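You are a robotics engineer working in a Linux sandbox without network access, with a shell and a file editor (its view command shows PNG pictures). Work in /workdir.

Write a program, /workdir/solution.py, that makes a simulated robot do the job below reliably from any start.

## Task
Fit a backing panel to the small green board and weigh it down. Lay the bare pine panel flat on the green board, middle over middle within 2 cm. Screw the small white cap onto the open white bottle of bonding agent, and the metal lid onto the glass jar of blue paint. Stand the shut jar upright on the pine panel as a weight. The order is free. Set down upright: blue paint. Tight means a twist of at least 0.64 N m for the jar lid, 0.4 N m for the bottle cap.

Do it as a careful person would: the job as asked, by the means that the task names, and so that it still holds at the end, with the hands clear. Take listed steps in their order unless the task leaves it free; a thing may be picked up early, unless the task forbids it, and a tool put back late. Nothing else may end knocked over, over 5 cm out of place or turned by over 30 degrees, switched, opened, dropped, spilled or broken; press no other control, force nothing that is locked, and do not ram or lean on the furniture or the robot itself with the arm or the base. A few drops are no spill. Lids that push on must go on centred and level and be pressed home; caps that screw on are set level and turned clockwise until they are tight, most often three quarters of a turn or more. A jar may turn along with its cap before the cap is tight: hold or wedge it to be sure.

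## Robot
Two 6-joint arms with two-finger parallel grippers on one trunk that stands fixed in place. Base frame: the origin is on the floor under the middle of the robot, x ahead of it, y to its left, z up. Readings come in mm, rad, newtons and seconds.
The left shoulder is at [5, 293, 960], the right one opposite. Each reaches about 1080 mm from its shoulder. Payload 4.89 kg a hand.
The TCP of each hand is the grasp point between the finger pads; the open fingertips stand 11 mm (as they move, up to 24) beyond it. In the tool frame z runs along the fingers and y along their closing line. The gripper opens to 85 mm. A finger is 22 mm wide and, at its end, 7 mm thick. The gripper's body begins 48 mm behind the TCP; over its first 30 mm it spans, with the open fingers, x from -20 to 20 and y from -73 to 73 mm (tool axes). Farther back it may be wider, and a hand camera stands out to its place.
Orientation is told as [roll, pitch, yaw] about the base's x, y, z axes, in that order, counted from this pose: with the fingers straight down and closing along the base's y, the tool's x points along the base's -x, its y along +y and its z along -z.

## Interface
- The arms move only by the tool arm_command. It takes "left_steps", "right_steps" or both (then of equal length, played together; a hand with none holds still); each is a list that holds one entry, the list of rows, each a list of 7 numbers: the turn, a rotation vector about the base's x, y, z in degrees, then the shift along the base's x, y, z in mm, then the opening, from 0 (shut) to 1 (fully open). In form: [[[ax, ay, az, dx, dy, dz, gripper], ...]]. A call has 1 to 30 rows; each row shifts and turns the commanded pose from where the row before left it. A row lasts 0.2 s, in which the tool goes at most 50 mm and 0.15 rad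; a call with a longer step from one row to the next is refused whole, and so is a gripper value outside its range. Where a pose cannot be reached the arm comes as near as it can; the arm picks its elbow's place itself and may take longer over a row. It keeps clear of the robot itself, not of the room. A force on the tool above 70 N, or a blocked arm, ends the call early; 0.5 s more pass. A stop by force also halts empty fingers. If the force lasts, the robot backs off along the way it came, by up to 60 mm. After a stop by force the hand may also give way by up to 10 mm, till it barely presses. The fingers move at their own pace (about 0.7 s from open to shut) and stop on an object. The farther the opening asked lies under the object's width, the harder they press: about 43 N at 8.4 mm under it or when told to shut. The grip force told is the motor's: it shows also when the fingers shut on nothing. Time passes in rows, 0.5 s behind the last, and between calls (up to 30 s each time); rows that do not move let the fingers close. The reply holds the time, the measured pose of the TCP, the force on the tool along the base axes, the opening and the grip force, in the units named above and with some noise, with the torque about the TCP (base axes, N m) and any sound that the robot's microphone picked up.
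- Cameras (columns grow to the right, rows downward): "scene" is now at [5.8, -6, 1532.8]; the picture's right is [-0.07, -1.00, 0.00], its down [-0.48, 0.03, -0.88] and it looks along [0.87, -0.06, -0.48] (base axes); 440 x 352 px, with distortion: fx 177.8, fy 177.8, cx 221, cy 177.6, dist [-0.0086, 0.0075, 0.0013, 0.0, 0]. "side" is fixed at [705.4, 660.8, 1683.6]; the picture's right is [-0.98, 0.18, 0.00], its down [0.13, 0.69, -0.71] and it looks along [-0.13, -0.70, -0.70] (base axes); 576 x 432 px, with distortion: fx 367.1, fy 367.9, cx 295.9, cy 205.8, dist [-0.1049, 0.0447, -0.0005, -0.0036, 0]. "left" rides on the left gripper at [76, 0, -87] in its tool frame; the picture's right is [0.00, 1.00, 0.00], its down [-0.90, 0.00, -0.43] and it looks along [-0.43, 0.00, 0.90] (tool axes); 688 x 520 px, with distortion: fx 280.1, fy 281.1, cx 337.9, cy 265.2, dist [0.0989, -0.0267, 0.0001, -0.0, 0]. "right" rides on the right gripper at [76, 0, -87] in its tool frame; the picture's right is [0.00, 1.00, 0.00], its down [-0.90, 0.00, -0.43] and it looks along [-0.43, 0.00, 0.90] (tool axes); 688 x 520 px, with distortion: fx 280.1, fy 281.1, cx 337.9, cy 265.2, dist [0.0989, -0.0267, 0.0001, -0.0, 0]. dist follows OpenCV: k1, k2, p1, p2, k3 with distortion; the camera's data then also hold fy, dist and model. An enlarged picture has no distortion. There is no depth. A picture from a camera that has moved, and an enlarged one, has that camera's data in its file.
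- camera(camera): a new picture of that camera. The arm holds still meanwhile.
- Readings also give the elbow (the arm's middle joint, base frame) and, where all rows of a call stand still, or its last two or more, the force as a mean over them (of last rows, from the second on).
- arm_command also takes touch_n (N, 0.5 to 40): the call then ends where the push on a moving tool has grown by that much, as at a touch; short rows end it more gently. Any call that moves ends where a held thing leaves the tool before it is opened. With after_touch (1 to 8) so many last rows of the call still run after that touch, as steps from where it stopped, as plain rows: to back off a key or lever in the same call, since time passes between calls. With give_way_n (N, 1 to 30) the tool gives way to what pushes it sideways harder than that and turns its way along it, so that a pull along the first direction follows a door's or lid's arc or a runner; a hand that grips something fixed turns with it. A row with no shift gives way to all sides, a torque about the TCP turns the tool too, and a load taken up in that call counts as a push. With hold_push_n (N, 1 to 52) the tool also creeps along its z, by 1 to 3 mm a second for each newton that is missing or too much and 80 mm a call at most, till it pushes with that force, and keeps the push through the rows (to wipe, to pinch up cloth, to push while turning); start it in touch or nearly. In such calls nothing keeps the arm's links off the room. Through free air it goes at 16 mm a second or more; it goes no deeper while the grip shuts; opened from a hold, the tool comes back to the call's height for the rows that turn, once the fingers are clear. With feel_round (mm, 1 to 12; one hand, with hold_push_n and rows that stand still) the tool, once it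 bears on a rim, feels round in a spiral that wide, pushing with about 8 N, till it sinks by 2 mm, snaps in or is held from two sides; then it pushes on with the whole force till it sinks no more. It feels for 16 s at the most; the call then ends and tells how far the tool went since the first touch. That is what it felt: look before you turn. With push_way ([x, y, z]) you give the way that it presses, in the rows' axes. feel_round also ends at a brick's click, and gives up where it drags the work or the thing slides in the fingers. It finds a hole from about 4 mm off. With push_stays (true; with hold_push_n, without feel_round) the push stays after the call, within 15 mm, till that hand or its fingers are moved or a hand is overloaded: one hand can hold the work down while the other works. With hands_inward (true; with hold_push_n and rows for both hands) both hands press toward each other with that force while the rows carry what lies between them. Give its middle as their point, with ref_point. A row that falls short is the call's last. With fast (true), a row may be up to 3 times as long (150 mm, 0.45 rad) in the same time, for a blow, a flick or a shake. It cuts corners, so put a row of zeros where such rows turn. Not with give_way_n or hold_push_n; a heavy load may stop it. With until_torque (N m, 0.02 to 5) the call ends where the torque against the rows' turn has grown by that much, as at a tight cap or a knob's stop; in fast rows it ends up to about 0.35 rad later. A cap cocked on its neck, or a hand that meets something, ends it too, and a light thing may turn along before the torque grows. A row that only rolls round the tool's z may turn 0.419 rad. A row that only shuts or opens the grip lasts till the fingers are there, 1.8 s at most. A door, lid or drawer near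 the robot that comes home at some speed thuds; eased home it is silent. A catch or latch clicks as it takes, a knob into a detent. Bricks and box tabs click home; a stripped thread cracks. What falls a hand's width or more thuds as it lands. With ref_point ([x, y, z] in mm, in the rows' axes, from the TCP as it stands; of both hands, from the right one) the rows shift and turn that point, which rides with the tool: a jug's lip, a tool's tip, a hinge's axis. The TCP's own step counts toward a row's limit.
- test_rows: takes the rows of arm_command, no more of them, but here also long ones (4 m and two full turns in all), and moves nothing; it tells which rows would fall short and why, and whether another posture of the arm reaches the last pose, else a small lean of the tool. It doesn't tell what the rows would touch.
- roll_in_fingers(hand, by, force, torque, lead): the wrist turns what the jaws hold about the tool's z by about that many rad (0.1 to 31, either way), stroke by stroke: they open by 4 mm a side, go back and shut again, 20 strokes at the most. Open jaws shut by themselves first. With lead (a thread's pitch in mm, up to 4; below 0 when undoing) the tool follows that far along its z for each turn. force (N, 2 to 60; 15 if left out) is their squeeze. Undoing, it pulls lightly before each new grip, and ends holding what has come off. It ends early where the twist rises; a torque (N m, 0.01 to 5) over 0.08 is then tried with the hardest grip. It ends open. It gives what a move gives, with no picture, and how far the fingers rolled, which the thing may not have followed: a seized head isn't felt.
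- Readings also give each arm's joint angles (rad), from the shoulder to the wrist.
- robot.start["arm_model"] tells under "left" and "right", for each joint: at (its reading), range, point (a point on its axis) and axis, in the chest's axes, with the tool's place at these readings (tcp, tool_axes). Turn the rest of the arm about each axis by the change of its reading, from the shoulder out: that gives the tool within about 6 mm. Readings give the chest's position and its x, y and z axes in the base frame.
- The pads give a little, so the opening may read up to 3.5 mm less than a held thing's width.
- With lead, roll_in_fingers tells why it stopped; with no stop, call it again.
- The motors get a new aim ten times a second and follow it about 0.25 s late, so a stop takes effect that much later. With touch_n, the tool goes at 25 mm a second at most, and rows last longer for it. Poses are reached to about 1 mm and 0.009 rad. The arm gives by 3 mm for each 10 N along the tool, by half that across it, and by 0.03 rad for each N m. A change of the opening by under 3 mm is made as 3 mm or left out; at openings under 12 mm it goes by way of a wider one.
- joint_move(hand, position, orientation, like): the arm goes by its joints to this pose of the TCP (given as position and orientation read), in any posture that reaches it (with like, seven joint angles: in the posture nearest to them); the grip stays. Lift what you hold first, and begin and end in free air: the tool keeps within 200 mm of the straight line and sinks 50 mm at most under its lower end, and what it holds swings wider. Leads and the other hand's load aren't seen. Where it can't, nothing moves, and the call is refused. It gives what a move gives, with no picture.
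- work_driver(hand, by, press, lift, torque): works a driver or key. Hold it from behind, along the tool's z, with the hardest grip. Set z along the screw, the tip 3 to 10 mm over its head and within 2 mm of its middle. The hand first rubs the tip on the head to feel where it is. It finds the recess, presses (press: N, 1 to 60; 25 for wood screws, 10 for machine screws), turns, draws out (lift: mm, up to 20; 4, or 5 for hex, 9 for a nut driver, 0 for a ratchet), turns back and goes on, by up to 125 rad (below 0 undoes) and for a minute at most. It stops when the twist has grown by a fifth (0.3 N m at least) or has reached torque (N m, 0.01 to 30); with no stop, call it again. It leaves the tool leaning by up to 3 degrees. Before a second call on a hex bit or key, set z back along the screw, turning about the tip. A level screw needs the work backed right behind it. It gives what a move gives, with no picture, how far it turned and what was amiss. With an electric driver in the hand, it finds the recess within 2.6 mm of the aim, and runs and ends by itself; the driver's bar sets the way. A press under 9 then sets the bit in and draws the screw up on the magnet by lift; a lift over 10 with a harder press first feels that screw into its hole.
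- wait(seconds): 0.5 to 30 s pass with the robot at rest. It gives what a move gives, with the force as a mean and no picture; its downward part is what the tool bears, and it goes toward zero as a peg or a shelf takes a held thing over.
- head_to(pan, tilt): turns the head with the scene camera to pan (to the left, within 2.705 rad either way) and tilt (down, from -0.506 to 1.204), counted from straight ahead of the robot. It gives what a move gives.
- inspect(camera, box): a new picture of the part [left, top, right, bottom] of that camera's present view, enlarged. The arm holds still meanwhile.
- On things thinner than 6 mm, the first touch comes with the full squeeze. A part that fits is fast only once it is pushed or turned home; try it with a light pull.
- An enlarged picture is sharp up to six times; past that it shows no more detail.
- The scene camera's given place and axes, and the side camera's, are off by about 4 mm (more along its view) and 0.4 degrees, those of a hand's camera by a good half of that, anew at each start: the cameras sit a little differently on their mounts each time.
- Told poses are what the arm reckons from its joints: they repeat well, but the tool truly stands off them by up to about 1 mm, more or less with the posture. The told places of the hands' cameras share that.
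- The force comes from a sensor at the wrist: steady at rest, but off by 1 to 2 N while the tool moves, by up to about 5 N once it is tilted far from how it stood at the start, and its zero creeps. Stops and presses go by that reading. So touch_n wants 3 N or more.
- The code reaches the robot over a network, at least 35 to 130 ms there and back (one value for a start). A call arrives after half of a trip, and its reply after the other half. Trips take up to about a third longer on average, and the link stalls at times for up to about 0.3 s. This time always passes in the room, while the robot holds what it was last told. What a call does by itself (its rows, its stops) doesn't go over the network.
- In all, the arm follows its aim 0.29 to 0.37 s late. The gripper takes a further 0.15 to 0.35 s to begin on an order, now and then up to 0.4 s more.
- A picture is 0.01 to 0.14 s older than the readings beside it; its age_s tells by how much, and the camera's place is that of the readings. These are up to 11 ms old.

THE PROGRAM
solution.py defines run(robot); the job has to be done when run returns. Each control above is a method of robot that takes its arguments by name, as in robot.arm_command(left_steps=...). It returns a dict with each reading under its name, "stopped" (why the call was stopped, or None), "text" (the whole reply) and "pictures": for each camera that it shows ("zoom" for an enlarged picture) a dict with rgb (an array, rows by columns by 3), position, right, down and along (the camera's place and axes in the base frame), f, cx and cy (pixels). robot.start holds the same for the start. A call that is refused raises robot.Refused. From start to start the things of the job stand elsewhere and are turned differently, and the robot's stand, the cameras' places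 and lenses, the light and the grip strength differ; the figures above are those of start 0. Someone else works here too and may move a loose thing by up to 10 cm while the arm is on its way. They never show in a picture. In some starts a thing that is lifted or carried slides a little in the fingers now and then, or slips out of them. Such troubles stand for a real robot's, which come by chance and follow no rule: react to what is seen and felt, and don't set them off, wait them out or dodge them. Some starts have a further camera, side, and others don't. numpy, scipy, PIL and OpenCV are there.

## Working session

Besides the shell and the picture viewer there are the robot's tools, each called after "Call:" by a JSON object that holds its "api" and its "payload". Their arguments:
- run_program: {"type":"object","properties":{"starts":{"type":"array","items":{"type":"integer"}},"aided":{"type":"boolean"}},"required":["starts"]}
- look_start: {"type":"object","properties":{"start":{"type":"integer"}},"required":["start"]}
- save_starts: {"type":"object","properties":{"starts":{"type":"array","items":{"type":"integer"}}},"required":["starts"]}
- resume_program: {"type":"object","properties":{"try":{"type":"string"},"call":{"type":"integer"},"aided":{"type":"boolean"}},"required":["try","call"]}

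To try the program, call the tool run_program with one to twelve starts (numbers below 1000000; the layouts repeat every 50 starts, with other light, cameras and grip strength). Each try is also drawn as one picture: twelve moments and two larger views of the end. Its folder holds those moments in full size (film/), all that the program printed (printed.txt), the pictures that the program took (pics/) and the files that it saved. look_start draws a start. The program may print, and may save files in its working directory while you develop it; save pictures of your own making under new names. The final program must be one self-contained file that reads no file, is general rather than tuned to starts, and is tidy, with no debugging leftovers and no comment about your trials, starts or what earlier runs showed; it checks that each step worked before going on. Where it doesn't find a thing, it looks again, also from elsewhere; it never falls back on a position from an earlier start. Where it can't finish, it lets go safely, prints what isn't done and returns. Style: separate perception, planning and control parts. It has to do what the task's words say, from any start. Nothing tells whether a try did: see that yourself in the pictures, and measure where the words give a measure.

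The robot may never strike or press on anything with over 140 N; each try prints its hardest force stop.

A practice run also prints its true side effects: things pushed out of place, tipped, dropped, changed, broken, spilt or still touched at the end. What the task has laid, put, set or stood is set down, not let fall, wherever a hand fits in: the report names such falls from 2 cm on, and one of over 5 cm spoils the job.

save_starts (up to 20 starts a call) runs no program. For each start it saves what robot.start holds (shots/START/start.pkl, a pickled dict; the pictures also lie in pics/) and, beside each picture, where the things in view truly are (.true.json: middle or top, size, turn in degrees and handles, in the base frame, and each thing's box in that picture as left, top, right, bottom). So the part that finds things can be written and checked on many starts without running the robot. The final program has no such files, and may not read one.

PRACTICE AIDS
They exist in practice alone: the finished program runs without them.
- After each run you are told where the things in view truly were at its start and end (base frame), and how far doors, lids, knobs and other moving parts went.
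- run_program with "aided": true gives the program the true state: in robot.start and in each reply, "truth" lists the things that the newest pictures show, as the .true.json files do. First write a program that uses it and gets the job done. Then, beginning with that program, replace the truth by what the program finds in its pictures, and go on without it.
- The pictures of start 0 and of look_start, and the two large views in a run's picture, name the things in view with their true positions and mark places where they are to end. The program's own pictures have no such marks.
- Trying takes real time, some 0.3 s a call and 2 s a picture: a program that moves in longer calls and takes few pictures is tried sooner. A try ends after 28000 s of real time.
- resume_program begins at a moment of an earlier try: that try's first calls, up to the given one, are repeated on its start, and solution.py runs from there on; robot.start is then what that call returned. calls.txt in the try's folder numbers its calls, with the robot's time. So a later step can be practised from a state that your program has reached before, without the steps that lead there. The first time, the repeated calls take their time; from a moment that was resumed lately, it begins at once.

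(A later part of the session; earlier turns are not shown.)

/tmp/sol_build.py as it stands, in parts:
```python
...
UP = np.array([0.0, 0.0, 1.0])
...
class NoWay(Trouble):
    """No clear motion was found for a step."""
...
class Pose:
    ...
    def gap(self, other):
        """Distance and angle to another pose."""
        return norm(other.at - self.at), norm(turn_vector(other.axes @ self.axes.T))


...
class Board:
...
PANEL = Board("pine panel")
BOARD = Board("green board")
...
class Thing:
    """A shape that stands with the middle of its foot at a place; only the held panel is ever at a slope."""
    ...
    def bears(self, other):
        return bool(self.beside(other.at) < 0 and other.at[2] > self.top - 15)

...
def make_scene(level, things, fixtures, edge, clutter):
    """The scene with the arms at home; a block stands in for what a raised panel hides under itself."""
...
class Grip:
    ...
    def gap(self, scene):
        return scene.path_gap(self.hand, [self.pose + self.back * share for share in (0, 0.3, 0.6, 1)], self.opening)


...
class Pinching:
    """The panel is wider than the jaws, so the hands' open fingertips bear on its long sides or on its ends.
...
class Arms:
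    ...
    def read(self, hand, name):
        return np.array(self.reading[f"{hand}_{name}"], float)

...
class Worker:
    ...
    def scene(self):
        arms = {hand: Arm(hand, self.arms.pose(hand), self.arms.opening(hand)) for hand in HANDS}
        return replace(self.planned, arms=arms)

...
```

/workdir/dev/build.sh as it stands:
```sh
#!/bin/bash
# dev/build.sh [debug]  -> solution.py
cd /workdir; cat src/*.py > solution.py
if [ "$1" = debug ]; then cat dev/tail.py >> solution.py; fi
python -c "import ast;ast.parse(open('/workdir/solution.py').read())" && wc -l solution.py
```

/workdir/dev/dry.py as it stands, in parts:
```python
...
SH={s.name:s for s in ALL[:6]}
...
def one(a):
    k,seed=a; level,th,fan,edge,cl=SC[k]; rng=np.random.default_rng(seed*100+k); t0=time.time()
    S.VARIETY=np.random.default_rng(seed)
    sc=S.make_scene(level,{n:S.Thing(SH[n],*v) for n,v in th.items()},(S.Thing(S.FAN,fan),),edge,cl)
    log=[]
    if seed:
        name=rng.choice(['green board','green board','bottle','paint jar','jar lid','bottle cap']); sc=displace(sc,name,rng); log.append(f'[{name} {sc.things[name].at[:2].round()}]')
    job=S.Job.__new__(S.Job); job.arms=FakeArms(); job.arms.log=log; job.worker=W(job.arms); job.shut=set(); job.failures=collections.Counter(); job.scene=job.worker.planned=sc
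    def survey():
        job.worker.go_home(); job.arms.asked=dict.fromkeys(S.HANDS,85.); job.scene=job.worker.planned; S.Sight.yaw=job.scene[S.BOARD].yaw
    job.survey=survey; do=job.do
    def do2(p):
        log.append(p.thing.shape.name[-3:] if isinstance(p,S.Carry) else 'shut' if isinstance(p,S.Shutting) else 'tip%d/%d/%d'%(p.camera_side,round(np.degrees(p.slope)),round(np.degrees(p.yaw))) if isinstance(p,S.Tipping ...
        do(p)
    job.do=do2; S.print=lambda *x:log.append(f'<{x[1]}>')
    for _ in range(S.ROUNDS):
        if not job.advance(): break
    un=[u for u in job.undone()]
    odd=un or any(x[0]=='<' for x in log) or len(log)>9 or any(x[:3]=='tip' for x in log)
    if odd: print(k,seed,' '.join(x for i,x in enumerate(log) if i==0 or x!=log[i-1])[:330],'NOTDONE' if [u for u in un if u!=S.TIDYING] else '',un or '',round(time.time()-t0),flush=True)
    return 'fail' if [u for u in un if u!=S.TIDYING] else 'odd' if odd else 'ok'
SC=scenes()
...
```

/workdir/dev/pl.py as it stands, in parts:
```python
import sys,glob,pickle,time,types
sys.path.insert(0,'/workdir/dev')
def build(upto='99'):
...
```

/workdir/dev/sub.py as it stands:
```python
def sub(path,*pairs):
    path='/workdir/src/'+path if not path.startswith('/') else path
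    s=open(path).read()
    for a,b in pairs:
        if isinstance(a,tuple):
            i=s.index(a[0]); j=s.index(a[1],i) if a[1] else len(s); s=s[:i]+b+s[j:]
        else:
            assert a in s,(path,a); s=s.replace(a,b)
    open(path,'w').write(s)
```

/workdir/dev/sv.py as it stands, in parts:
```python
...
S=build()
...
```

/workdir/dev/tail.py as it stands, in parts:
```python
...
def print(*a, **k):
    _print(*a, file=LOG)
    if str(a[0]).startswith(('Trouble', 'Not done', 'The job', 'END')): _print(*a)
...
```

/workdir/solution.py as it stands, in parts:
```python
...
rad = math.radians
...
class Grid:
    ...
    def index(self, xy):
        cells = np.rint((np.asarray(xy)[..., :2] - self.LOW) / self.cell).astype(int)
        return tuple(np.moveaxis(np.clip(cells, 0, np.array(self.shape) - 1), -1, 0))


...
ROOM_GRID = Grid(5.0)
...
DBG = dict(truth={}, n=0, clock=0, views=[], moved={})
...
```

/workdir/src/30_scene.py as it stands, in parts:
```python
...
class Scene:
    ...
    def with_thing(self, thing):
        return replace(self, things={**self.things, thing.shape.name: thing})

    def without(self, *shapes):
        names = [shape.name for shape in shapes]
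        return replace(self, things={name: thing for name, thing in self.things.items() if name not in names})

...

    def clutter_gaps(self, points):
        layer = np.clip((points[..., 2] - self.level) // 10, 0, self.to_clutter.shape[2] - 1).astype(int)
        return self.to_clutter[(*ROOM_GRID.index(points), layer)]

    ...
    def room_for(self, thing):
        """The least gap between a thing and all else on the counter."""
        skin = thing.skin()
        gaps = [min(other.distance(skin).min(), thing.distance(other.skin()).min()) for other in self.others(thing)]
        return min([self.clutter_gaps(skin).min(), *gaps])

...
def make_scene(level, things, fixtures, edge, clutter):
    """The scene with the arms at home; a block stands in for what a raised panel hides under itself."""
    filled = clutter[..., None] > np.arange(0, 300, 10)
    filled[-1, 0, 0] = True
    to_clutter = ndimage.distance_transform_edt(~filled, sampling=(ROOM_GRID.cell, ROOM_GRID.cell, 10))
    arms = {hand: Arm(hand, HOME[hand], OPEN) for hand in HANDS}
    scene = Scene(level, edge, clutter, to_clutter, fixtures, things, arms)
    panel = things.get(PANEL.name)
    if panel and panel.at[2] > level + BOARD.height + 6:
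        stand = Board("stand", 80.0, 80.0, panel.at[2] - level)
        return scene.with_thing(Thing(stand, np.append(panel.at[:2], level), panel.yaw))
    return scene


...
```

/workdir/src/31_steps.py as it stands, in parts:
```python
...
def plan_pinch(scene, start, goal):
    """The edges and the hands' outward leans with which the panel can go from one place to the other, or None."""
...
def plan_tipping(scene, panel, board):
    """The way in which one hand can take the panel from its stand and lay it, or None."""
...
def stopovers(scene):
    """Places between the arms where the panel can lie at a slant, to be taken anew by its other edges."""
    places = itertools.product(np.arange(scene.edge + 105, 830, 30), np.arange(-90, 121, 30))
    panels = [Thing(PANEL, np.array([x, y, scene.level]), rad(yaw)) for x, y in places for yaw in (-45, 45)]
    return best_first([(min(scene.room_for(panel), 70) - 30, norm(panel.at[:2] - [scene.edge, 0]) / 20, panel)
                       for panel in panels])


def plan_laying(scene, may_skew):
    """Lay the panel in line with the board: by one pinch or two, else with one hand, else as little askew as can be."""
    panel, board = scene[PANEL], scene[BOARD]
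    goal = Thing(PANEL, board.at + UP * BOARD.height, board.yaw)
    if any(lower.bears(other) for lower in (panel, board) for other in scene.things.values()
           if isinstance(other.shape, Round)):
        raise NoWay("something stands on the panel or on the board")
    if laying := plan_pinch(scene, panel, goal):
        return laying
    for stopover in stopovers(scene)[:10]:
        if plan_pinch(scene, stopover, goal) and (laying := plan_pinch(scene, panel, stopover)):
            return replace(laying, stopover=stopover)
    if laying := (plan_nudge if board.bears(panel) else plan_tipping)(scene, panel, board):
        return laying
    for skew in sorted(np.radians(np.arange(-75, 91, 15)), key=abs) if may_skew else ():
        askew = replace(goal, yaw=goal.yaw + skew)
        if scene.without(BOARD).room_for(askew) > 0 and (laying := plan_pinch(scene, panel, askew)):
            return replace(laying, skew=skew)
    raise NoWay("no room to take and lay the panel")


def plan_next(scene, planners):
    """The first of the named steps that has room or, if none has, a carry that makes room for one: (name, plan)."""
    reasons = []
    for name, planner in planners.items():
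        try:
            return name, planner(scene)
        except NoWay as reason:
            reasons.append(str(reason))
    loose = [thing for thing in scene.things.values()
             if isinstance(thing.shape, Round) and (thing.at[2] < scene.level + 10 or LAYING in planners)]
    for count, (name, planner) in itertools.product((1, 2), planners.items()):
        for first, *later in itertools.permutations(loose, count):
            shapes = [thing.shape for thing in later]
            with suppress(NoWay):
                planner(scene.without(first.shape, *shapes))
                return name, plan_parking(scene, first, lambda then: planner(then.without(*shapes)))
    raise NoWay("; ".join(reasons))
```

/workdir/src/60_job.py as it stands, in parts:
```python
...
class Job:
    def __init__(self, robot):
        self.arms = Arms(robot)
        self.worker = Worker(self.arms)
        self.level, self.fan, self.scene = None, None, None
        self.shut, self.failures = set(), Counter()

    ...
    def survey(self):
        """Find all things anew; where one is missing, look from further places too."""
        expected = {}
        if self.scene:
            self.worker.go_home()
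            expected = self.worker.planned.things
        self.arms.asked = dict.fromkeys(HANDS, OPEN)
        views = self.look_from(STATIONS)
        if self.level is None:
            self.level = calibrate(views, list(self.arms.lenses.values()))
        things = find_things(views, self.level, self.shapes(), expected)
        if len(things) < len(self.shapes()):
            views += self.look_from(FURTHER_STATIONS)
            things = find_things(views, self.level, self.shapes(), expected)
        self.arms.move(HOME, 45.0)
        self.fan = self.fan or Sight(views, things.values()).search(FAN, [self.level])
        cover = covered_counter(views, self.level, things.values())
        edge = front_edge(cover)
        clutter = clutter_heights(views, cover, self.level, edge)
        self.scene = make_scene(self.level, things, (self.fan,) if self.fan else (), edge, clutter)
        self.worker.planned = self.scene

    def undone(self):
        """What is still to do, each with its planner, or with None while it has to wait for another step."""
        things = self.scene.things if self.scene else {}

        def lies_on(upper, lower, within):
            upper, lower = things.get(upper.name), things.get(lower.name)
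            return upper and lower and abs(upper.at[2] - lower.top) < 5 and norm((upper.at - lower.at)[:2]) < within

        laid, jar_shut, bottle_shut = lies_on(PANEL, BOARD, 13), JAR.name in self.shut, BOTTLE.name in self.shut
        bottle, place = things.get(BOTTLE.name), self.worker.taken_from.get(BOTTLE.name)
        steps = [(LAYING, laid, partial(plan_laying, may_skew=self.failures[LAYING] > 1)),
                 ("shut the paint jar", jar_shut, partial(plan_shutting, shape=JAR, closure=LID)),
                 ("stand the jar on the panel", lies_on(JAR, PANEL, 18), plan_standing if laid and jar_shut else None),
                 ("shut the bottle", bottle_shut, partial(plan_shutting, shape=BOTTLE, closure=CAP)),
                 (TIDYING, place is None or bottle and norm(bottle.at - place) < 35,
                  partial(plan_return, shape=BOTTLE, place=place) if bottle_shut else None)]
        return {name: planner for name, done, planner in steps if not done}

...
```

```bash
cd /workdir && cat > /tmp/e3.py <<'E'
import sys; sys.path.insert(0,'/workdir/dev')
from sub import sub
sub('30_scene.py',
('''    panel = things.get(PANEL.name)
    if panel and panel.at[2] > level + BOARD.height + 6:
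        stand = Board("stand", 80.0, 80.0, panel.at[2] - level)
        return scene.with_thing(Thing(stand, np.append(panel.at[:2], level), panel.yaw))
    return scene
''','''    if panel := scene.raised_panel():
        stand = Board("stand", 80.0, 80.0, panel.at[2] - level)
        return scene.with_thing(Thing(stand, np.append(panel.at[:2], level), panel.yaw))
    return scene
'''),
('''    def clutter_gaps(self''','''    def raised_panel(self):
        panel = self.things.get(PANEL.name)
        return panel if panel and panel.at[2] > self.level + BOARD.height + 6 else None

    def clutter_gaps(self'''))
sub('31_steps.py',
(('def plan_laying(','def plan_next('),'''def plan_pinches(scene, panel, goal):
    """The pinch that takes the panel to a goal, or the first of two that do, or None."""
    if laying := plan_pinch(scene, panel, goal):
        return laying
    for stopover in stopovers(scene)[:10]:
        if plan_pinch(scene, stopover, goal) and (laying := plan_pinch(scene, panel, stopover)):
            return replace(laying, stopover=stopover)
    return None


def plan_laying(scene, on_stand, may_skew):
    """Lay the panel in line with the board, with both hands or else with one, and failing that a little askew.

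    One hand can take it only from its stand, so it may first have to go back there, if the stand still shows."""
    panel, board = scene[PANEL], scene[BOARD]
    goal = Thing(PANEL, board.at + UP * BOARD.height, board.yaw)
    if any(lower.bears(other) for lower in (panel, board) for other in scene.things.values()
           if isinstance(other.shape, Round)):
        raise NoWay("something stands on the panel or on the board")
    one_handed = plan_nudge if board.bears(panel) else plan_tipping
    if laying := plan_pinches(scene, panel, goal) or one_handed(scene, panel, board):
        return laying
    if on_stand and scene.clutter_gaps(on_stand.at - UP * 20) == 0 and plan_tipping(scene, on_stand, board):
        if laying := plan_pinches(scene, panel, on_stand):
            return replace(laying, stopover=laying.stopover or on_stand)
    for skew in sorted(np.radians(np.arange(-75, 91, 15)), key=abs) if may_skew else ():
        askew = replace(goal, yaw=goal.yaw + skew)
        if scene.without(BOARD).room_for(askew) > 0 and (laying := plan_pinch(scene, panel, askew)):
            return replace(laying, skew=skew)
    raise NoWay("no room to take and lay the panel")


'''))
sub('60_job.py',
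('self.level, self.fan, self.scene = None, None, None','self.level, self.fan, self.on_stand, self.scene = None, None, None, None'),
('''        self.worker.planned = self.scene
''','''        self.worker.planned = self.scene
        self.on_stand = self.on_stand or self.scene.raised_panel()
'''),
('partial(plan_laying, may_skew','partial(plan_laying, on_stand=self.on_stand, may_skew'))
sub('/workdir/dev/dry.py',('job.shut=set();','job.shut=set(); job.on_stand=sc.raised_panel();'))
E
python /tmp/e3.py
python - <<'E'
import glob,re,collections
C=collections.Counter(); N=collections.Counter()
for f in sorted(glob.glob('/workdir/runs/*/log.txt')):
    step=None
    for l in open(f):
        if l.startswith('STEP'):
            w=l.split(); step=' '.join(w[1:3]) if w[1]!='lay' else 'lay '+(w[2] if w[2] in('tip','nudge') else ''); N[step]+=1
        if l.startswith('Trouble'): C[step,re.sub(r'row \d+ \(\w+ hand\)','',l.strip())[:70]]+=1
print(N)
for k,v in sorted(C.items(),key=str): print(v,k)
E
cat runs/034*/printed.txt | grep Trouble | sort | uniq -c
```

```text
Counter({'carry paint': 190, 'carry bottle': 178, 'lay ': 105, 'shut paint': 94, 'shut bottle': 86, 'lay tip': 15, 'lay nudge': 1})
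4 ('carry bottle', 'Trouble: no room to take the panel between the hands')
8 ('carry bottle', 'Trouble: stopped in : the held thing left the tool; the commanded pose')
4 ('carry bottle', 'Trouble: the bottle is not between the fingers')
1 ('carry bottle', 'Trouble: the bottle is not to be seen')
6 ('carry paint', 'Trouble: stopped in : the held thing left the tool; the commanded pose')
4 ('lay ', 'Trouble: no clear way for the right hand')
4 ('lay ', 'Trouble: no way to put the bottle back')
9 ('lay ', 'Trouble: nothing was felt where a thing was to be set down')
2 ('lay ', 'Trouble: the green board has been moved')
6 ('lay ', 'Trouble: the green board is not where it was expected')
1 ('shut bottle', 'Trouble: FAULT after run_down')
1 ('shut bottle', 'Trouble: FAULT after set_on')
1 ('shut paint', 'Trouble: FAULT after run_down')
1 ('shut paint', 'Trouble: FAULT after set_on')
2 ('shut paint', 'Trouble: no clear way for the left hand')
4 ('shut paint', 'Trouble: stopped in : the held thing left the tool; the commanded pose')
1 ('shut paint', 'Trouble: the jar lid does not sit on the neck')
1 ('shut paint', 'Trouble: the jar lid has jammed before it was down')
     20 Trouble: no room to take the panel between the hands
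      1 Trouble: stopped in row 16 (left hand): the held thing left the tool; the commanded pose is now the measured one
      1 Trouble: the bottle has slipped out
```

```bash
cd /workdir && python - <<'E'
import glob,re
for f in sorted(glob.glob('/workdir/runs/*/log.txt')):
    L=open(f).read().split('\n'); step=None
    for i,l in enumerate(L):
        if l.startswith('STEP'): step=l
        if 'held thing left' in l and not l.startswith('Trouble'):
            tr=[x.strip()[7:] for x in L[i+1:i+22] if 'truth:' in x]
            print(f.split('/')[3],step[5:22],step[-8:],'|',l.split('F[')[0].strip(),'|',tr[0] if tr else '', '...',tr[-1][-32:] if tr else '')
E
```

```text
014_start109 shut paint jar aint jar | #82 t177 l30 [629.2, 149.0, 1060.7] |  ... 
014_start109 shut paint jar aint jar | #115 t252 l30 [621.1, 19.6, 1065.9] | jar lid [629.0, 150.0, 918.0] -> [629.0, 26.0, 917.0] tilt 0 ... ] -> [629.0, 26.0, 917.0] tilt 0
014_start109 carry bottle [931  lean 45 | #141 t307 r26 [843.6, -7.4, 1067.3] | ent bottle [932.0, -70.0, 977.0] -> [899.0, -49.0, 976.0] tilt 0 ...  -> [899.0, -49.0, 976.0] tilt 0
018_start151 shut paint jar aint jar | #86 t180 l30 [692.7, 127.6, 948.6] | jar lid [630.0, 200.0, 918.0] -> [677.0, 142.0, 918.0] tilt 0 ...  -> [677.0, 142.0, 918.0] tilt 0
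020_start24 carry paint jar [  lean 45 | #54 t111 l30 [816.6, -9.4, 1030.5] |  ... 
020_start26 carry paint jar [  lean 15 | #52 t107 r21 [711.2, -58.1, 1039.2] |  ... 
027_start76 carry paint jar [  lean 15 | #50 t100 l21 [703.5, -62.8, 1031.3] |  ... 
027_start76 carry bottle [859  lean 30 | #170 t350 l23 [787.8, 111.8, 1067.4] |  ... 
028_start101 shut paint jar aint jar | #88 t176 l30 [731.9, 74.5, 940.5] | jar lid [630.0, 200.0, 918.0] -> [701.0, 104.0, 917.0] tilt 0 ...  -> [701.0, 104.0, 917.0] tilt 0
028_start101 carry bottle [607  lean 15 | #253 t550 r25 [801.7, -169.4, 1020.5] | ent bottle [608.0, -89.0, 977.0] -> [775.0, -170.0, 976.0] tilt 0 ... > [775.0, -170.0, 1040.0] tilt 0
028_start75 carry paint jar [  lean 30 | #53 t107 l24 [789.9, 40.7, 1028.0] |  paint jar [894.0, 64.0, 962.0] -> [842.0, 48.0, 961.0] tilt 0 ... ] -> [842.0, 48.0, 961.0] tilt 0
031_start251 carry paint jar [  lean 15 | #56 t111 l24 [750.6, -16.7, 1028.6] |  paint jar [799.0, 75.0, 962.0] -> [786.0, 25.0, 961.0] tilt 0 ... ] -> [786.0, 25.0, 961.0] tilt 0
031_start301 carry paint jar [  lean 15 | #53 t105 l24 [760.5, -14.4, 1029.3] |  paint jar [799.0, 75.0, 962.0] -> [789.0, 33.0, 962.0] tilt 0 ... ] -> [789.0, 33.0, 962.0] tilt 0
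033_start31 carry bottle [ 60  lean 30 | #225 t488 r25 [667.9, -131.7, 1023.4] |  ... 
033_start33 carry bottle [ 83  lean 30 | #155 t330 r21 [752.8, -141.5, 1066.7] |  ... 
036_start46 carry bottle [ 89  lean 45 | #171 t404 r29 [806.9, -218.3, 1067.5] | ent bottle [899.0, -300.0, 977.0] -> [832.0, -227.0, 981.0] tilt 17 ... -> [816.0, -149.0, 977.0] tilt 1
036_start47 carry bottle [ 87  lean 30 | #154 t328 r23 [806.3, -152.6, 1066.4] |  ... 
036_start47 carry bottle [ 86  lean 30 | #175 t372 r23 [753.1, -140.9, 1066.8] | ent bottle [861.0, -157.0, 977.0] -> [805.0, -150.0, 976.0] tilt 0 ... -> [805.0, -150.0, 976.0] tilt 0
```

```bash
cd /workdir && dev/build.sh debug && cat >> solution.py <<'E'
_pl = plan_laying
def plan_laying(scene, on_stand, may_skew):
    if not DBG.get('once'):
        DBG['once'] = True
        yaw = 75 if scene[BOARD].yaw < 0 else 20
        for s in stopovers(scene)[:10]:
            s = replace(s, yaw=rad(min(yaw, 45)))
            if l := plan_pinch(scene, scene[PANEL], s): return replace(l, stopover=s)
    print('clutter at stand', scene.clutter[ROOM_GRID.index(on_stand.at)], scene.clutter_gaps(on_stand.at - UP * 20))
    return _pl(scene, on_stand, may_skew)
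ROUNDS = 4
E
```

```text
2217 solution.py
```

Call:
{"api": "run_program", "payload": {"starts": [145,147], "aided": true}}

```text
start 145: the program ran to its end; ended at 325 s after 132 calls; force stops 0; side effects: none; picture: runs/039_start145/film.png
truly, at the start (base frame, mm): pine sample board middle [670.0, -250.0, 994.0], turned 180.0 degrees; green sample board middle [814.0, 442.0, 919.0], turned 159.0 degrees; spare bonding agent bottle middle [760.0, -351.0, 976.0], turned 26.0 degrees; blue paint jar middle [901.0, 138.0, 961.0], turned 74.0 degrees
truly, at the end (base frame, mm): pine sample board middle [809.0, 445.0, 938.0], turned 158.0 degrees; green sample board middle [814.0, 442.0, 919.0], turned 159.0 degrees; spare bonding agent bottle middle [760.0, -351.0, 976.0], turned 26.0 degrees; blue paint jar middle [810.0, 444.0, 999.0], turned 76.0 degrees; sponge middle [658.0, 420.0, 926.0]; wax polish tin lid middle [670.0, -250.0, 983.0], turned -180.0 degrees; wax polish tin middle [670.0, -250.0, 945.0], turned -180.0 degrees; jar lid middle [810.0, 444.0, 1047.0], turned -79.0 degrees
truly, parts that move: desk fan vanes turns from 0 (shut) to 180 (open) degrees: 0 at the start, 0 to 0 on the way, 0 at the end; desk fan speed dial turns from 0 (shut) to 120 (open) degrees: 0 at the start, 0 to 0 on the way, 0 at the end; cleaner spray bottle trigger turns from 0 (shut) to 20 (open) degrees: -0 at the start, -0 to -0 on the way, -0 at the end; top right counter drawer slides from 0 (shut) to 475 (open) mm: 0 at the start, 0 to 0 on the way, 0 at the end; second right counter drawer slides from 0 (shut) to 475 (open) mm: 0 at the start, 0 to 0 on the way, 0 at the end
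Not done: stand the jar on the panel; shut the bottle
END t 324.6 cpu 33

start 147: the program ran to its end; ended at 291 s after 132 calls; force stops 0; side effects: none; picture: runs/039_start147/film.png
truly, at the start (base frame, mm): pine sample board middle [670.0, -250.0, 994.0], turned 180.0 degrees; green sample board middle [820.0, 430.0, 919.0], turned 19.0 degrees; spare bonding agent bottle middle [870.0, -157.0, 976.0], turned -29.0 degrees; blue paint jar middle [768.0, 117.0, 961.0], turned 109.0 degrees; wax polish tin middle [670.0, -250.0, 945.0], turned 180.0 degrees; bottle cap middle [650.0, -50.0, 918.0], turned 180.0 degrees; jar lid middle [630.0, 150.0, 917.0], turned 180.0 degrees
truly, at the end (base frame, mm): pine sample board middle [815.0, 428.0, 938.0], turned -161.0 degrees; green sample board middle [820.0, 430.0, 919.0], turned 19.0 degrees; spare bonding agent bottle middle [870.0, -157.0, 976.0], turned -29.0 degrees; blue paint jar middle [817.0, 427.0, 999.0], turned 109.0 degrees; sponge middle [658.0, 420.0, 926.0]; wax polish tin lid middle [670.0, -250.0, 983.0], turned 180.0 degrees; wax polish tin middle [670.0, -250.0, 945.0], turned 180.0 degrees
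truly, parts that move: desk fan vanes turns from 0 (shut) to 180 (open) degrees: 0 at the start, 0 to 0 on the way, 0 at the end; desk fan speed dial turns from 0 (shut) to 120 (open) degrees: 0 at the start, 0 to 0 on the way, 0 at the end; cleaner spray bottle trigger turns from 0 (shut) to 20 (open) degrees: -0 at the start, -0 to -0 on the way, -0 at the end; top right counter drawer slides from 0 (shut) to 475 (open) mm: 0 at the start, 0 to 0 on the way, 0 at the end; second right counter drawer slides from 0 (shut) to 475 (open) mm: 0 at the start, 0 to 0 on the way, 0 at the end
Not done: stand the jar on the panel; shut the bottle
END t 290.8 cpu 30
```

```bash
cd /workdir && for d in runs/039*; do echo == $d; grep -E 'SINK|STEP|clutter|Trouble|pine panel \[' $d/log.txt | cut -c1-170; done
```

```text
== runs/039_start145
  pine panel [ 670.5  -251.05  984.98] 0.84 err [ 0.5  -1.05 -0.02] dyaw 0.1
clutter at stand 0.0 288.44410203711914
STEP lay tip left -1 [ 39.   -21.24]
SINK down depth 35.0 tilt 39 toe slide -0.4 side 1.8
SINK end tilt 0 toe slide 5.0 side 2.1
  pine panel [808.93 444.81 928.27] 0.74 err [-0.07 -0.19 -0.73] dyaw 0.4
STEP carry paint jar [901.68 138.37 909.96] -> [607.5   30.   909.96] left lean 30
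  pine panel [808.85 444.72 928.51] 0.75 err [-0.15 -0.28 -0.49] dyaw 0.3
STEP shut paint jar
  pine panel [808.82 444.67 929.09] 0.76 err [-0.18 -0.33  0.09] dyaw 0.4
STEP carry paint jar [604.25  33.79 909.96] -> [808.82 444.67 948.09] left lean 30
== runs/039_start147
  pine panel [ 670.77 -251.11  984.56] 0.83 err [ 0.77 -1.11 -0.44] dyaw -0.0
clutter at stand 0.0 290.68883707497264
STEP lay tip left 1 [39.   19.19]
SINK down depth 35.0 tilt 38 toe slide 0.1 side 0.8
SINK end tilt 0 toe slide 4.8 side 0.8
  pine panel [816.01 427.46 928.8 ] 0.80 err [ 1.01 -0.54 -0.2 ] dyaw 0.3
STEP carry paint jar [769.73 116.52 909.57] -> [606.    30.   909.57] left lean 15
  pine panel [816.05 427.59 928.54] 0.80 err [ 1.05 -0.41 -0.46] dyaw 0.3
STEP shut paint jar
  pine panel [816.   427.34 928.64] 0.79 err [ 1.   -0.66 -0.36] dyaw 0.3
STEP carry paint jar [604.78  30.15 909.57] -> [816.   427.34 947.64] left lean 30
```

```bash
cd /workdir && dev/build.sh debug && cat >> solution.py <<'E'
_pl = plan_laying
def plan_laying(scene, on_stand, may_skew):
    if not DBG.get('once'):
        DBG['once'] = True
        yaw = 40 if scene[BOARD].yaw < 0 else -15
        P = [Thing(PANEL, np.array([x, y, scene.level]), rad(yaw)) for x in range(640, 830, 20) for y in range(-90, 150, 20)]
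        for s in sorted(P, key=lambda p: -scene.room_for(p))[:20]:
            if l := plan_pinch(scene, scene[PANEL], s): return replace(l, stopover=s)
    print('clutter at stand', scene.clutter[ROOM_GRID.index(on_stand.at)], scene.clutter_gaps(on_stand.at - UP * 20))
    return _pl(scene, on_stand, may_skew)
ROUNDS = 4
E
```

```text
2217 solution.py
```

Call:
{"api": "run_program", "payload": {"starts": [145,147], "aided": true}}

```text
start 145: the program ran to its end; ended at 325 s after 135 calls; force stops 0; side effects: none; picture: runs/040_start145/film.png
truly, at the start (base frame, mm): pine sample board middle [670.0, -250.0, 994.0], turned 180.0 degrees; green sample board middle [814.0, 442.0, 919.0], turned 159.0 degrees; spare bonding agent bottle middle [760.0, -351.0, 976.0], turned 26.0 degrees; blue paint jar middle [901.0, 138.0, 961.0], turned 74.0 degrees
truly, at the end (base frame, mm): pine sample board middle [810.0, 446.0, 938.0], turned 159.0 degrees; green sample board middle [814.0, 442.0, 919.0], turned 159.0 degrees; spare bonding agent bottle middle [760.0, -351.0, 976.0], turned 26.0 degrees; blue paint jar middle [808.0, 447.0, 999.0], turned 75.0 degrees; sponge middle [658.0, 420.0, 926.0]; wax polish tin lid middle [670.0, -250.0, 983.0], turned 180.0 degrees; wax polish tin middle [670.0, -250.0, 945.0], turned 180.0 degrees; jar lid middle [808.0, 447.0, 1047.0], turned -79.0 degrees
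truly, parts that move: desk fan vanes turns from 0 (shut) to 180 (open) degrees: 0 at the start, 0 to 0 on the way, 0 at the end; desk fan speed dial turns from 0 (shut) to 120 (open) degrees: 0 at the start, 0 to 0 on the way, 0 at the end; cleaner spray bottle trigger turns from 0 (shut) to 20 (open) degrees: -0 at the start, -0 to -0 on the way, -0 at the end; top right counter drawer slides from 0 (shut) to 475 (open) mm: 0 at the start, 0 to 0 on the way, 0 at the end; second right counter drawer slides from 0 (shut) to 475 (open) mm: 0 at the start, 0 to 0 on the way, 0 at the end; left counter cupboard door turns from 0 (shut) to 94 (open) degrees: 0 at the start, 0 to 0 on the way, 0 at the end
Not done: stand the jar on the panel; shut the bottle
END t 324.9 cpu 36

start 147: the program ran to its end; ended at 298 s after 136 calls; force stops 0; side effects: none; picture: runs/040_start147/film.png
truly, at the start (base frame, mm): pine sample board middle [670.0, -250.0, 994.0], turned 180.0 degrees; green sample board middle [820.0, 430.0, 919.0], turned 19.0 degrees; spare bonding agent bottle middle [870.0, -157.0, 976.0], turned -29.0 degrees; blue paint jar middle [768.0, 117.0, 961.0], turned 109.0 degrees; wax polish tin middle [670.0, -250.0, 945.0], turned 180.0 degrees; bottle cap middle [650.0, -50.0, 918.0], turned 180.0 degrees; jar lid middle [630.0, 150.0, 917.0], turned 180.0 degrees
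truly, at the end (base frame, mm): pine sample board middle [816.0, 429.0, 938.0], turned -161.0 degrees; green sample board middle [820.0, 430.0, 919.0], turned 19.0 degrees; spare bonding agent bottle middle [870.0, -157.0, 976.0], turned -29.0 degrees; blue paint jar middle [817.0, 427.0, 999.0], turned 109.0 degrees; sponge middle [658.0, 420.0, 926.0]; wax polish tin lid middle [670.0, -250.0, 983.0], turned 180.0 degrees; wax polish tin middle [670.0, -250.0, 945.0], turned 180.0 degrees
truly, parts that move: desk fan vanes turns from 0 (shut) to 180 (open) degrees: 0 at the start, 0 to 0 on the way, 0 at the end; desk fan speed dial turns from 0 (shut) to 120 (open) degrees: 0 at the start, 0 to 0 on the way, 0 at the end; cleaner spray bottle trigger turns from 0 (shut) to 20 (open) degrees: -0 at the start, -0 to -0 on the way, -0 at the end; top right counter drawer slides from 0 (shut) to 475 (open) mm: 0 at the start, 0 to 0 on the way, 0 at the end; second right counter drawer slides from 0 (shut) to 475 (open) mm: 0 at the start, 0 to 0 on the way, 0 at the end
Not done: stand the jar on the panel; shut the bottle
END t 298.4 cpu 32
```

```bash
cd /workdir && for d in runs/040*; do echo == $d; grep -E 'SINK|STEP|clutter|Trouble|pine panel \[' $d/log.txt | cut -c1-170; done
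```

```text
== runs/040_start145
  pine panel [ 670.45 -251.09  984.88] 0.84 err [ 0.45 -1.09 -0.12] dyaw 0.1
clutter at stand 0.0 288.44410203711914
STEP lay tip left -1 [ 39.   -21.22]
SINK down depth 35.0 tilt 38 toe slide 1.0 side 2.3
SINK end tilt 0 toe slide 5.4 side 2.5
  pine panel [809.59 445.92 928.98] 0.80 err [-0.41 -0.08 -0.02] dyaw -0.5
STEP carry paint jar [901.63 138.38 909.84] -> [ 607.5  -135.    909.84] left lean 30
  pine panel [809.74 445.95 928.75] 0.80 err [-0.26 -0.05 -0.25] dyaw -0.3
STEP shut paint jar
  pine panel [809.68 445.82 928.89] 0.80 err [-0.32 -0.18 -0.11] dyaw -0.4
STEP carry paint jar [ 607.19 -134.59  909.84] -> [809.68 445.82 947.89] left lean 30
== runs/040_start147
  pine panel [ 670.78 -251.13  984.6 ] 0.83 err [ 0.78 -1.13 -0.4 ] dyaw -0.1
clutter at stand 0.0 290.68883707497264
STEP lay tip left 1 [39.   19.14]
SINK down depth 35.0 tilt 38 toe slide 0.2 side 1.9
SINK end tilt 0 toe slide 5.9 side 1.5
  pine panel [816.89 428.83 928.59] 0.79 err [ 0.89 -0.17 -0.41] dyaw 0.1
STEP carry paint jar [769.52 116.4  909.54] -> [606.    30.   909.54] left lean 15
  pine panel [817.01 429.07 928.36] 0.80 err [ 1.01  0.07 -0.64] dyaw 0.1
STEP shut paint jar
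  pine panel [816.82 428.86 928.47] 0.79 err [ 0.82 -0.14 -0.53] dyaw 0.1
STEP carry paint jar [605.71  31.22 909.54] -> [816.82 428.86 947.47] left lean 30
```

```bash
cd /workdir/dev && cat > q13.py <<'E'
from dry import *
for k,yaw in ((45,40),(47,-15),(28,45)):
    level,th,fan,edge,cl=SC[k]
    sc=S.make_scene(level,{n:S.Thing(SH[n],*v) for n,v in th.items()},(S.Thing(S.FAN,fan),),edge,cl)
    P=[S.Thing(S.PANEL,np.array([x,y,level]),S.rad(yaw)) for x in range(640,830,20) for y in range(-90,150,20)]
    print(k,len(S.stopovers(sc)))
    for s in sorted(P,key=lambda p:-sc.room_for(p))[:5]:
        print(s.at,round(sc.room_for(s)),S.plan_pinch(sc,sc[S.PANEL],s),[[round(S.Pinching(False,{h:S.rad(l)}).gap(sc,p)) for l in (12,20,28,36)] for h in S.HANDS for p in (sc[S.PANEL],s)])
E
OMP_NUM_THREADS=1 python q13.py
```

```text
45 28
[820.   -90.   910.69] 82 None [[18, 18, 18, 18], [25, 25, 25, -99], [3, 1, -2, -8], [-99, -99, -99, -99]]
[820.   -70.   910.69] 73 None [[18, 18, 18, 18], [25, 25, 25, -99], [3, 1, -2, -8], [-99, -99, -99, -99]]
[820.   -50.   910.69] 67 None [[18, 18, 18, 18], [25, 25, 25, -99], [3, 1, -2, -8], [-99, -99, -99, -99]]
[800.   -90.   910.69] 66 None [[18, 18, 18, 18], [25, 25, 24, -99], [3, 1, -2, -8], [25, -99, -99, -99]]
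[820.   -30.   910.69] 56 None [[18, 18, 18, 18], [25, 25, 25, -99], [3, 1, -2, -8], [-99, -99, -99, -99]]
47 5
[820.   -30.   909.95] 36 None [[18, 18, 18, 18], [-5, -12, -20, -99], [18, 18, 18, 18], [-16, -22, -23, -99]]
[800.   -30.   909.95] 34 None [[18, 18, 18, 18], [-2, -11, -20, -99], [18, 18, 18, 18], [-3, -4, -4, -99]]
[780.   -10.   909.95] 30 None [[18, 18, 18, 18], [-14, -22, -30, -99], [18, 18, 18, 18], [25, 21, 5, -99]]
[800.   -10.   909.95] 29 None [[18, 18, 18, 18], [-18, -26, -31, -99], [18, 18, 18, 18], [11, 4, 3, -99]]
[780.   -30.   909.95] 27 None [[18, 18, 18, 18], [1, -7, -18, -99], [18, 18, 18, 18], [15, 9, 3, -99]]
28 4
[800.   -90.   910.57] 33 Pinching(by_ends=False, leans={'left': 0.3490658503988659, 'right': 0.20943951023931956}, skew=0.0, stopover=None) [[18, 18, 18, 18], [17, 17, 7, -99], [18, 18, 18, 18], [25, -99, -99, -99]]
[780.   -70.   910.57] 33 Pinching(by_ends=False, leans={'left': 0.20943951023931956, 'right': 0.20943951023931956}, skew=0.0, stopover=None) [[18, 18, 18, 18], [9, -3, -14, -99], [18, 18, 18, 18], [25, -99, -99, -99]]
[760.   -50.   910.57] 33 None [[18, 18, 18, 18], [-17, -24, -28, -99], [18, 18, 18, 18], [25, 25, -99, -99]]
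[800.   -70.   910.57] 22 None [[18, 18, 18, 18], [4, 3, -10, -99], [18, 18, 18, 18], [-99, -99, -99, -99]]
[820.   -90.   910.57] 22 None [[18, 18, 18, 18], [3, 3, 3, -99], [18, 18, 18, 18], [-99, -99, -99, -99]]
```

```bash
cd /workdir/dev && cat > q13.py <<'E'
from dry import *
for k in (46,47):
    level,th,fan,edge,cl=SC[k]
    sc=S.make_scene(level,{n:S.Thing(SH[n],*v) for n,v in th.items()},(S.Thing(S.FAN,fan),),edge,cl)
    P=[S.Thing(S.PANEL,np.array([x,y,level]),S.rad(yaw)) for x in range(640,830,30) for y in range(-150,150,30) for yaw in (-20,0,30)]
    n=0
    for s in sorted(P,key=lambda p:-sc.room_for(p))[:80]:
        if sc.room_for(s)>5 and S.plan_pinch(sc,sc[S.PANEL],s):
            print(k,s.at,round(np.degrees(s.yaw)),round(sc.room_for(s))); n+=1
            if n>2: break
E
OMP_NUM_THREADS=1 python q13.py
```

```text
46 [820. 120. 911.] 0 70
46 [820. 120. 911.] -20 67
46 [820.  90. 911.] 0 58
47 [640.    30.   909.95] 0 20
47 [760.   -90.   909.95] -20 17
47 [ 760.   -120.    909.95] -20 7
```

```bash
cd /workdir && dev/build.sh debug && cat >> solution.py <<'E'
_pl = plan_laying
def plan_laying(scene, on_stand, may_skew):
    if not DBG.get('once'):
        DBG['once'] = True
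        s = Thing(PANEL, np.array([820, 120, scene.level]), rad(-20)) if scene[BOARD].yaw > 1 else Thing(PANEL, np.array([640, 30, scene.level]), 0.0)
        return replace(plan_pinch(scene, scene[PANEL], s), stopover=s)
    print('clutter at stand', scene.clutter[ROOM_GRID.index(on_stand.at)], scene.clutter_gaps(on_stand.at - UP * 20))
    return _pl(scene, on_stand, may_skew)
ROUNDS = 3
E
```

```text
2217 solution.py
```

Call:
{"api": "run_program", "payload": {"starts": [146,147], "aided": true}}

```text
start 146: the program ran to its end; ended at 232 s after 95 calls; force stops 0; side effects: none; picture: runs/041_start146/film.png
truly, at the start (base frame, mm): pine sample board middle [670.0, -250.0, 994.0], turned 180.0 degrees; green sample board middle [808.0, 436.0, 919.0], turned -102.0 degrees; spare bonding agent bottle middle [899.0, -299.0, 976.0], turned -58.0 degrees; blue paint jar middle [910.0, -53.0, 961.0], turned 115.0 degrees; wax polish tin middle [670.0, -250.0, 945.0], turned 180.0 degrees; desk fan vanes middle [858.0, -564.0, 1175.0], turned to 0.0 degrees (shut 0.0, open 180.0); bottle cap middle [650.0, -50.0, 918.0], turned 180.0 degrees
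truly, at the end (base frame, mm): pine sample board middle [808.0, 431.0, 938.0], turned -102.0 degrees; green sample board middle [808.0, 436.0, 919.0], turned -102.0 degrees; spare bonding agent bottle middle [899.0, -299.0, 976.0], turned -58.0 degrees; blue paint jar middle [910.0, -53.0, 961.0], turned 115.0 degrees; sponge middle [658.0, 420.0, 926.0]; wax polish tin lid middle [670.0, -250.0, 983.0], turned 180.0 degrees; wax polish tin middle [670.0, -250.0, 945.0], turned 180.0 degrees
truly, parts that move: desk fan vanes turns from 0 (shut) to 180 (open) degrees: 0 at the start, 0 to 0 on the way, 0 at the end; desk fan speed dial turns from 0 (shut) to 120 (open) degrees: 0 at the start, 0 to 0 on the way, 0 at the end; cleaner spray bottle trigger turns from 0 (shut) to 20 (open) degrees: -0 at the start, -0 to -0 on the way, -0 at the end; top right counter drawer slides from 0 (shut) to 475 (open) mm: 0 at the start, 0 to 0 on the way, 0 at the end; second right counter drawer slides from 0 (shut) to 475 (open) mm: 0 at the start, 0 to 0 on the way, 0 at the end
Not done: lay the panel on the green board; shut the paint jar; stand the jar on the panel; shut the bottle
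END t 232.2 cpu 23

start 147: the program ran to its end; ended at 208 s after 92 calls; force stops 0; side effects: none; picture: runs/041_start147/film.png
truly, at the start (base frame, mm): pine sample board middle [670.0, -250.0, 994.0], turned 180.0 degrees; green sample board middle [820.0, 430.0, 919.0], turned 19.0 degrees; spare bonding agent bottle middle [870.0, -157.0, 976.0], turned -29.0 degrees; blue paint jar middle [768.0, 117.0, 961.0], turned 109.0 degrees; wax polish tin middle [670.0, -250.0, 945.0], turned 180.0 degrees; bottle cap middle [650.0, -50.0, 918.0], turned 180.0 degrees; jar lid middle [630.0, 150.0, 917.0], turned 180.0 degrees
truly, at the end (base frame, mm): pine sample board middle [815.0, 427.0, 938.0], turned -161.0 degrees; green sample board middle [820.0, 430.0, 919.0], turned 19.0 degrees; spare bonding agent bottle middle [870.0, -157.0, 976.0], turned -29.0 degrees; blue paint jar middle [768.0, 117.0, 961.0], turned 109.0 degrees; sponge middle [658.0, 420.0, 926.0]; wax polish tin lid middle [670.0, -250.0, 983.0], turned 180.0 degrees; wax polish tin middle [670.0, -250.0, 945.0], turned 180.0 degrees
truly, parts that move: desk fan vanes turns from 0 (shut) to 180 (open) degrees: 0 at the start, 0 to 0 on the way, 0 at the end; desk fan speed dial turns from 0 (shut) to 120 (open) degrees: 0 at the start, 0 to 0 on the way, 0 at the end; cleaner spray bottle trigger turns from 0 (shut) to 20 (open) degrees: -0 at the start, -0 to -0 on the way, -0 at the end; top right counter drawer slides from 0 (shut) to 475 (open) mm: 0 at the start, 0 to 0 on the way, 0 at the end; second right counter drawer slides from 0 (shut) to 475 (open) mm: 0 at the start, 0 to 0 on the way, 0 at the end; left counter cupboard door turns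 from 0 (shut) to 94 (open) degrees: 0 at the start, 0 to 0 on the way, 0 at the end
Not done: lay the panel on the green board; shut the paint jar; stand the jar on the panel; shut the bottle
END t 207.5 cpu 22
```

```bash
cd /workdir && for d in runs/041*; do echo == $d; grep -E 'SINK|STEP|clutter|Trouble|pine panel \[' $d/log.txt | cut -c1-170; done
```

```text
== runs/041_start146
  pine panel [ 669.76 -250.2   984.79] 0.80 err [-0.24 -0.2  -0.21] dyaw -0.1
STEP lay [20. 28.]  0.0 (array([820.  , 120.  , 910.01]), -0.3490658503988659) fan [ 859.57 -602.82  910.01]
  pine panel [821.24 121.01 909.46] 0.84 err [ 0.24  0.01 -0.54] dyaw 0.0
clutter at stand 120.0 0.0
STEP lay [28. 20.]  0.0 (array([ 669.76, -250.2 ,  984.79]), np.float64(-0.0022591077072400267)) fan [ 859.57 -602.82  910.01]
  pine panel [ 670.76 -250.81  985.03] 0.80 err [-0.24  0.19  0.03] dyaw -0.3
clutter at stand 0.0 292.95904150580503
STEP lay tip left 1 [39.   77.72]
SINK down depth 23.9 tilt 39 toe slide 0.4 side -0.4
SINK end tilt 0 toe slide 5.7 side -0.3
== runs/041_start147
  pine panel [ 670.7  -251.07  984.47] 0.83 err [ 0.7  -1.07 -0.53] dyaw -0.1
STEP lay [20. 28.]  0.0 (array([640.  ,  30.  , 909.53]), 0.0) fan [ 861.54 -604.29  909.53]
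  pine panel [641.39  27.66 909.29] 0.86 err [ 1.39 -0.34 -0.71] dyaw -0.0
clutter at stand 120.0 0.0
STEP lay [28. 20.]  0.0 (array([ 670.7 , -251.07,  984.47]), np.float64(-0.001152375319289245)) fan [ 861.54 -604.29  909.53]
  pine panel [ 671.52 -253.1   984.63] 0.83 err [ 0.52 -1.1  -0.37] dyaw 0.0
clutter at stand 0.0 292.95904150580503
STEP lay tip left 1 [39.   19.19]
SINK down depth 35.0 tilt 39 toe slide -1.2 side 0.1
SINK end tilt 0 toe slide 4.6 side 0.0
```

```bash
cd /workdir && rm -rf src_bak7 && cp -r src src_bak7 && dev/build.sh && cd dev && OMP_NUM_THREADS=1 python dry.py 0 6 > /tmp/dry7.txt 2>&1; cut -c1-260 /tmp/dry7.txt
```

```text
2103 solution.py
Still running in the background as job /tmp/bash_jobs.1000/51d1297ca7b5 (pid 12876).
```

```bash
cat /tmp/bash_jobs.1000/51d1297ca7b5/rc 2>/dev/null; cut -c1-260 /tmp/dry7.txt
```

```text
17 0 tip1/39/0 jar shut jar tle shut   9
28 0 tip-1/39/-90 jar shut jar tle shut tle   10
11 0 tip1/39/0 jar shut jar shut   5
35 0 tip1/39/0 jar shut jar tle shut tle   8
40 0 tip-1/39/27 jar shut jar tle shut tle   7
42 0 tip1/39/0 jar shut jar tle shut tle   9
45 0 tip-1/39/-21 jar shut jar tle shut tle   8
46 0 tip1/39/78 jar shut jar tle shut tle   8
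47 0 tip-1/39/19 jar shut jar tle shut tle   8
14 1 [green board [706. 306.]] tip1/39/0 <no clear way for the left hand> tip-1/39/0 jar shut jar tle shut tle   10
17 1 [green board [725. 245.]] tip-1/39/0 jar shut jar tle shut   8
19 1 [bottle [ 727. -149.]] tip1/39/0 jar shut jar tle shut tle   11
28 1 [jar lid [656. 144.]] tip-1/39/-90 jar shut jar tle shut tle   9
35 1 [bottle [ 887. -197.]] tip1/39/0 jar shut jar tle shut tle   8
40 1 [paint jar [ 923. -220.]] tip1/39/27 jar shut jar tle shut tle   8
42 1 [green board [679. 201.]] tip-1/39/0 jar shut jar tle shut tle   8
44 1 [green board [660. 261.]] tip-1/39/-5 jar shut jar tle shut tle   9
45 1 [paint jar [941.  98.]] tip-1/39/-21 jar shut jar tle shut tle   7
46 1 [bottle cap [594. -21.]] tip1/39/78 jar shut jar tle shut tle   7
47 1 [green board [865. 463.]] tip1/39/19 jar shut jar tle shut tle   7
2 2 [green board [698. 326.]] tip-1/39/8 jar shut jar tle shut tle   8
14 2 [green board [698. 325.]] tip-1/39/0 jar shut jar tle shut tle   9
17 2 [jar lid [620.  67.]] tip1/39/0 jar shut jar tle shut   8
28 2 [paint jar [833.  32.]] tip-1/39/-90 jar shut jar tle shut tle   9
11 2 [green board [655. 301.]] tip1/39/0 jar shut jar shut   5
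35 2 [jar lid [670. 167.]] tip-1/39/0 jar shut jar tle shut tle   7
40 2 [bottle cap [653. -59.]] tip-1/39/27 jar shut jar tle shut tle   8
42 2 [jar lid [616.  54.]] tip-1/39/0 jar shut jar tle shut tle   8
43 2 [bottle cap [ 692. -183.]] lay0 jar shut jar <no place to shut the bottle> NOTDONE ['shut the bottle'] 22
45 2 [bottle cap [702.  -5.]] tip-1/39/-21 jar shut jar tle shut tle   8
46 2 [jar lid [642.  92.]] tip1/39/78 jar shut jar tle shut tle   7
47 2 [green board [870. 504.]] tip-1/39/19 jar shut jar tle shut tle   8
17 3 [green board [702. 295.]] tip-1/39/0 jar shut jar tle shut   8
28 3 [green board [751. 204.]] tip-1/39/-90 jar shut jar tle shut tle   9
10 3 [green board [724. 253.]] tip-1/39/3 jar shut jar tle shut tle   7
11 3 [bottle [ 697. -105.]] tip-1/39/0 jar shut jar tle shut tle   9
35 3 [green board [709. 278.]] tip1/39/0 jar shut jar tle shut tle   7
40 3 [green board [813.   2.]] tip1/39/27 jar shut jar tle shut tle   8
42 3 [jar lid [674. 152.]] tip-1/39/0 jar shut jar tle shut tle   8
44 3 [green board [682. 267.]] tip-1/39/-5 jar shut jar tle shut tle   9
45 3 [green board [880. 450.]] tip-1/39/-21 jar shut jar tle shut tle   7
46 3 [paint jar [979. -16.]] tip1/39/78 jar shut jar tle shut tle   7
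47 3 [jar lid [624.  74.]] tip1/39/19 jar shut jar tle shut tle   7
17 4 [green board [695. 295.]] tip-1/39/0 jar shut jar tle shut   7
28 4 [green board [742. 208.]] tip-1/39/-90 jar shut jar tle shut tle   9
11 4 [green board [716. 296.]] tip1/39/0 <no clear way for the left hand> tip-1/39/0 <no clear way for the left hand> jar shut tip1/39/0 jar   6
40 4 [green board [802.  16.]] tip-1/39/27 jar shut jar tle shut tle   9
42 4 [paint jar [ 825. -128.]] tip1/39/0 jar shut jar tle shut tle   9
45 4 [green board [882. 503.]] tip-1/39/-21 jar shut jar tle shut tle   8
46 4 [green board [777. 369.]] tip-1/39/258 jar shut jar tle shut tle   8
47 4 [bottle [ 805. -110.]] tip-1/39/19 jar shut jar tle shut tle   8
2 5 [green board [672. 336.]] tip-1/39/8 jar shut jar tle shut tle   9
17 5 [paint jar [847. -63.]] tip-1/39/0 jar shut jar tle shut   8
28 5 [green board [743. 195.]] tip-1/39/-90 jar shut jar tle shut tle   9
11 5 [jar lid [691. 241.]] tip-1/39/0 jar shut jar shut   5
10 5 [green board [728. 298.]] tip1/39/3 jar shut jar tle shut tle   8
```

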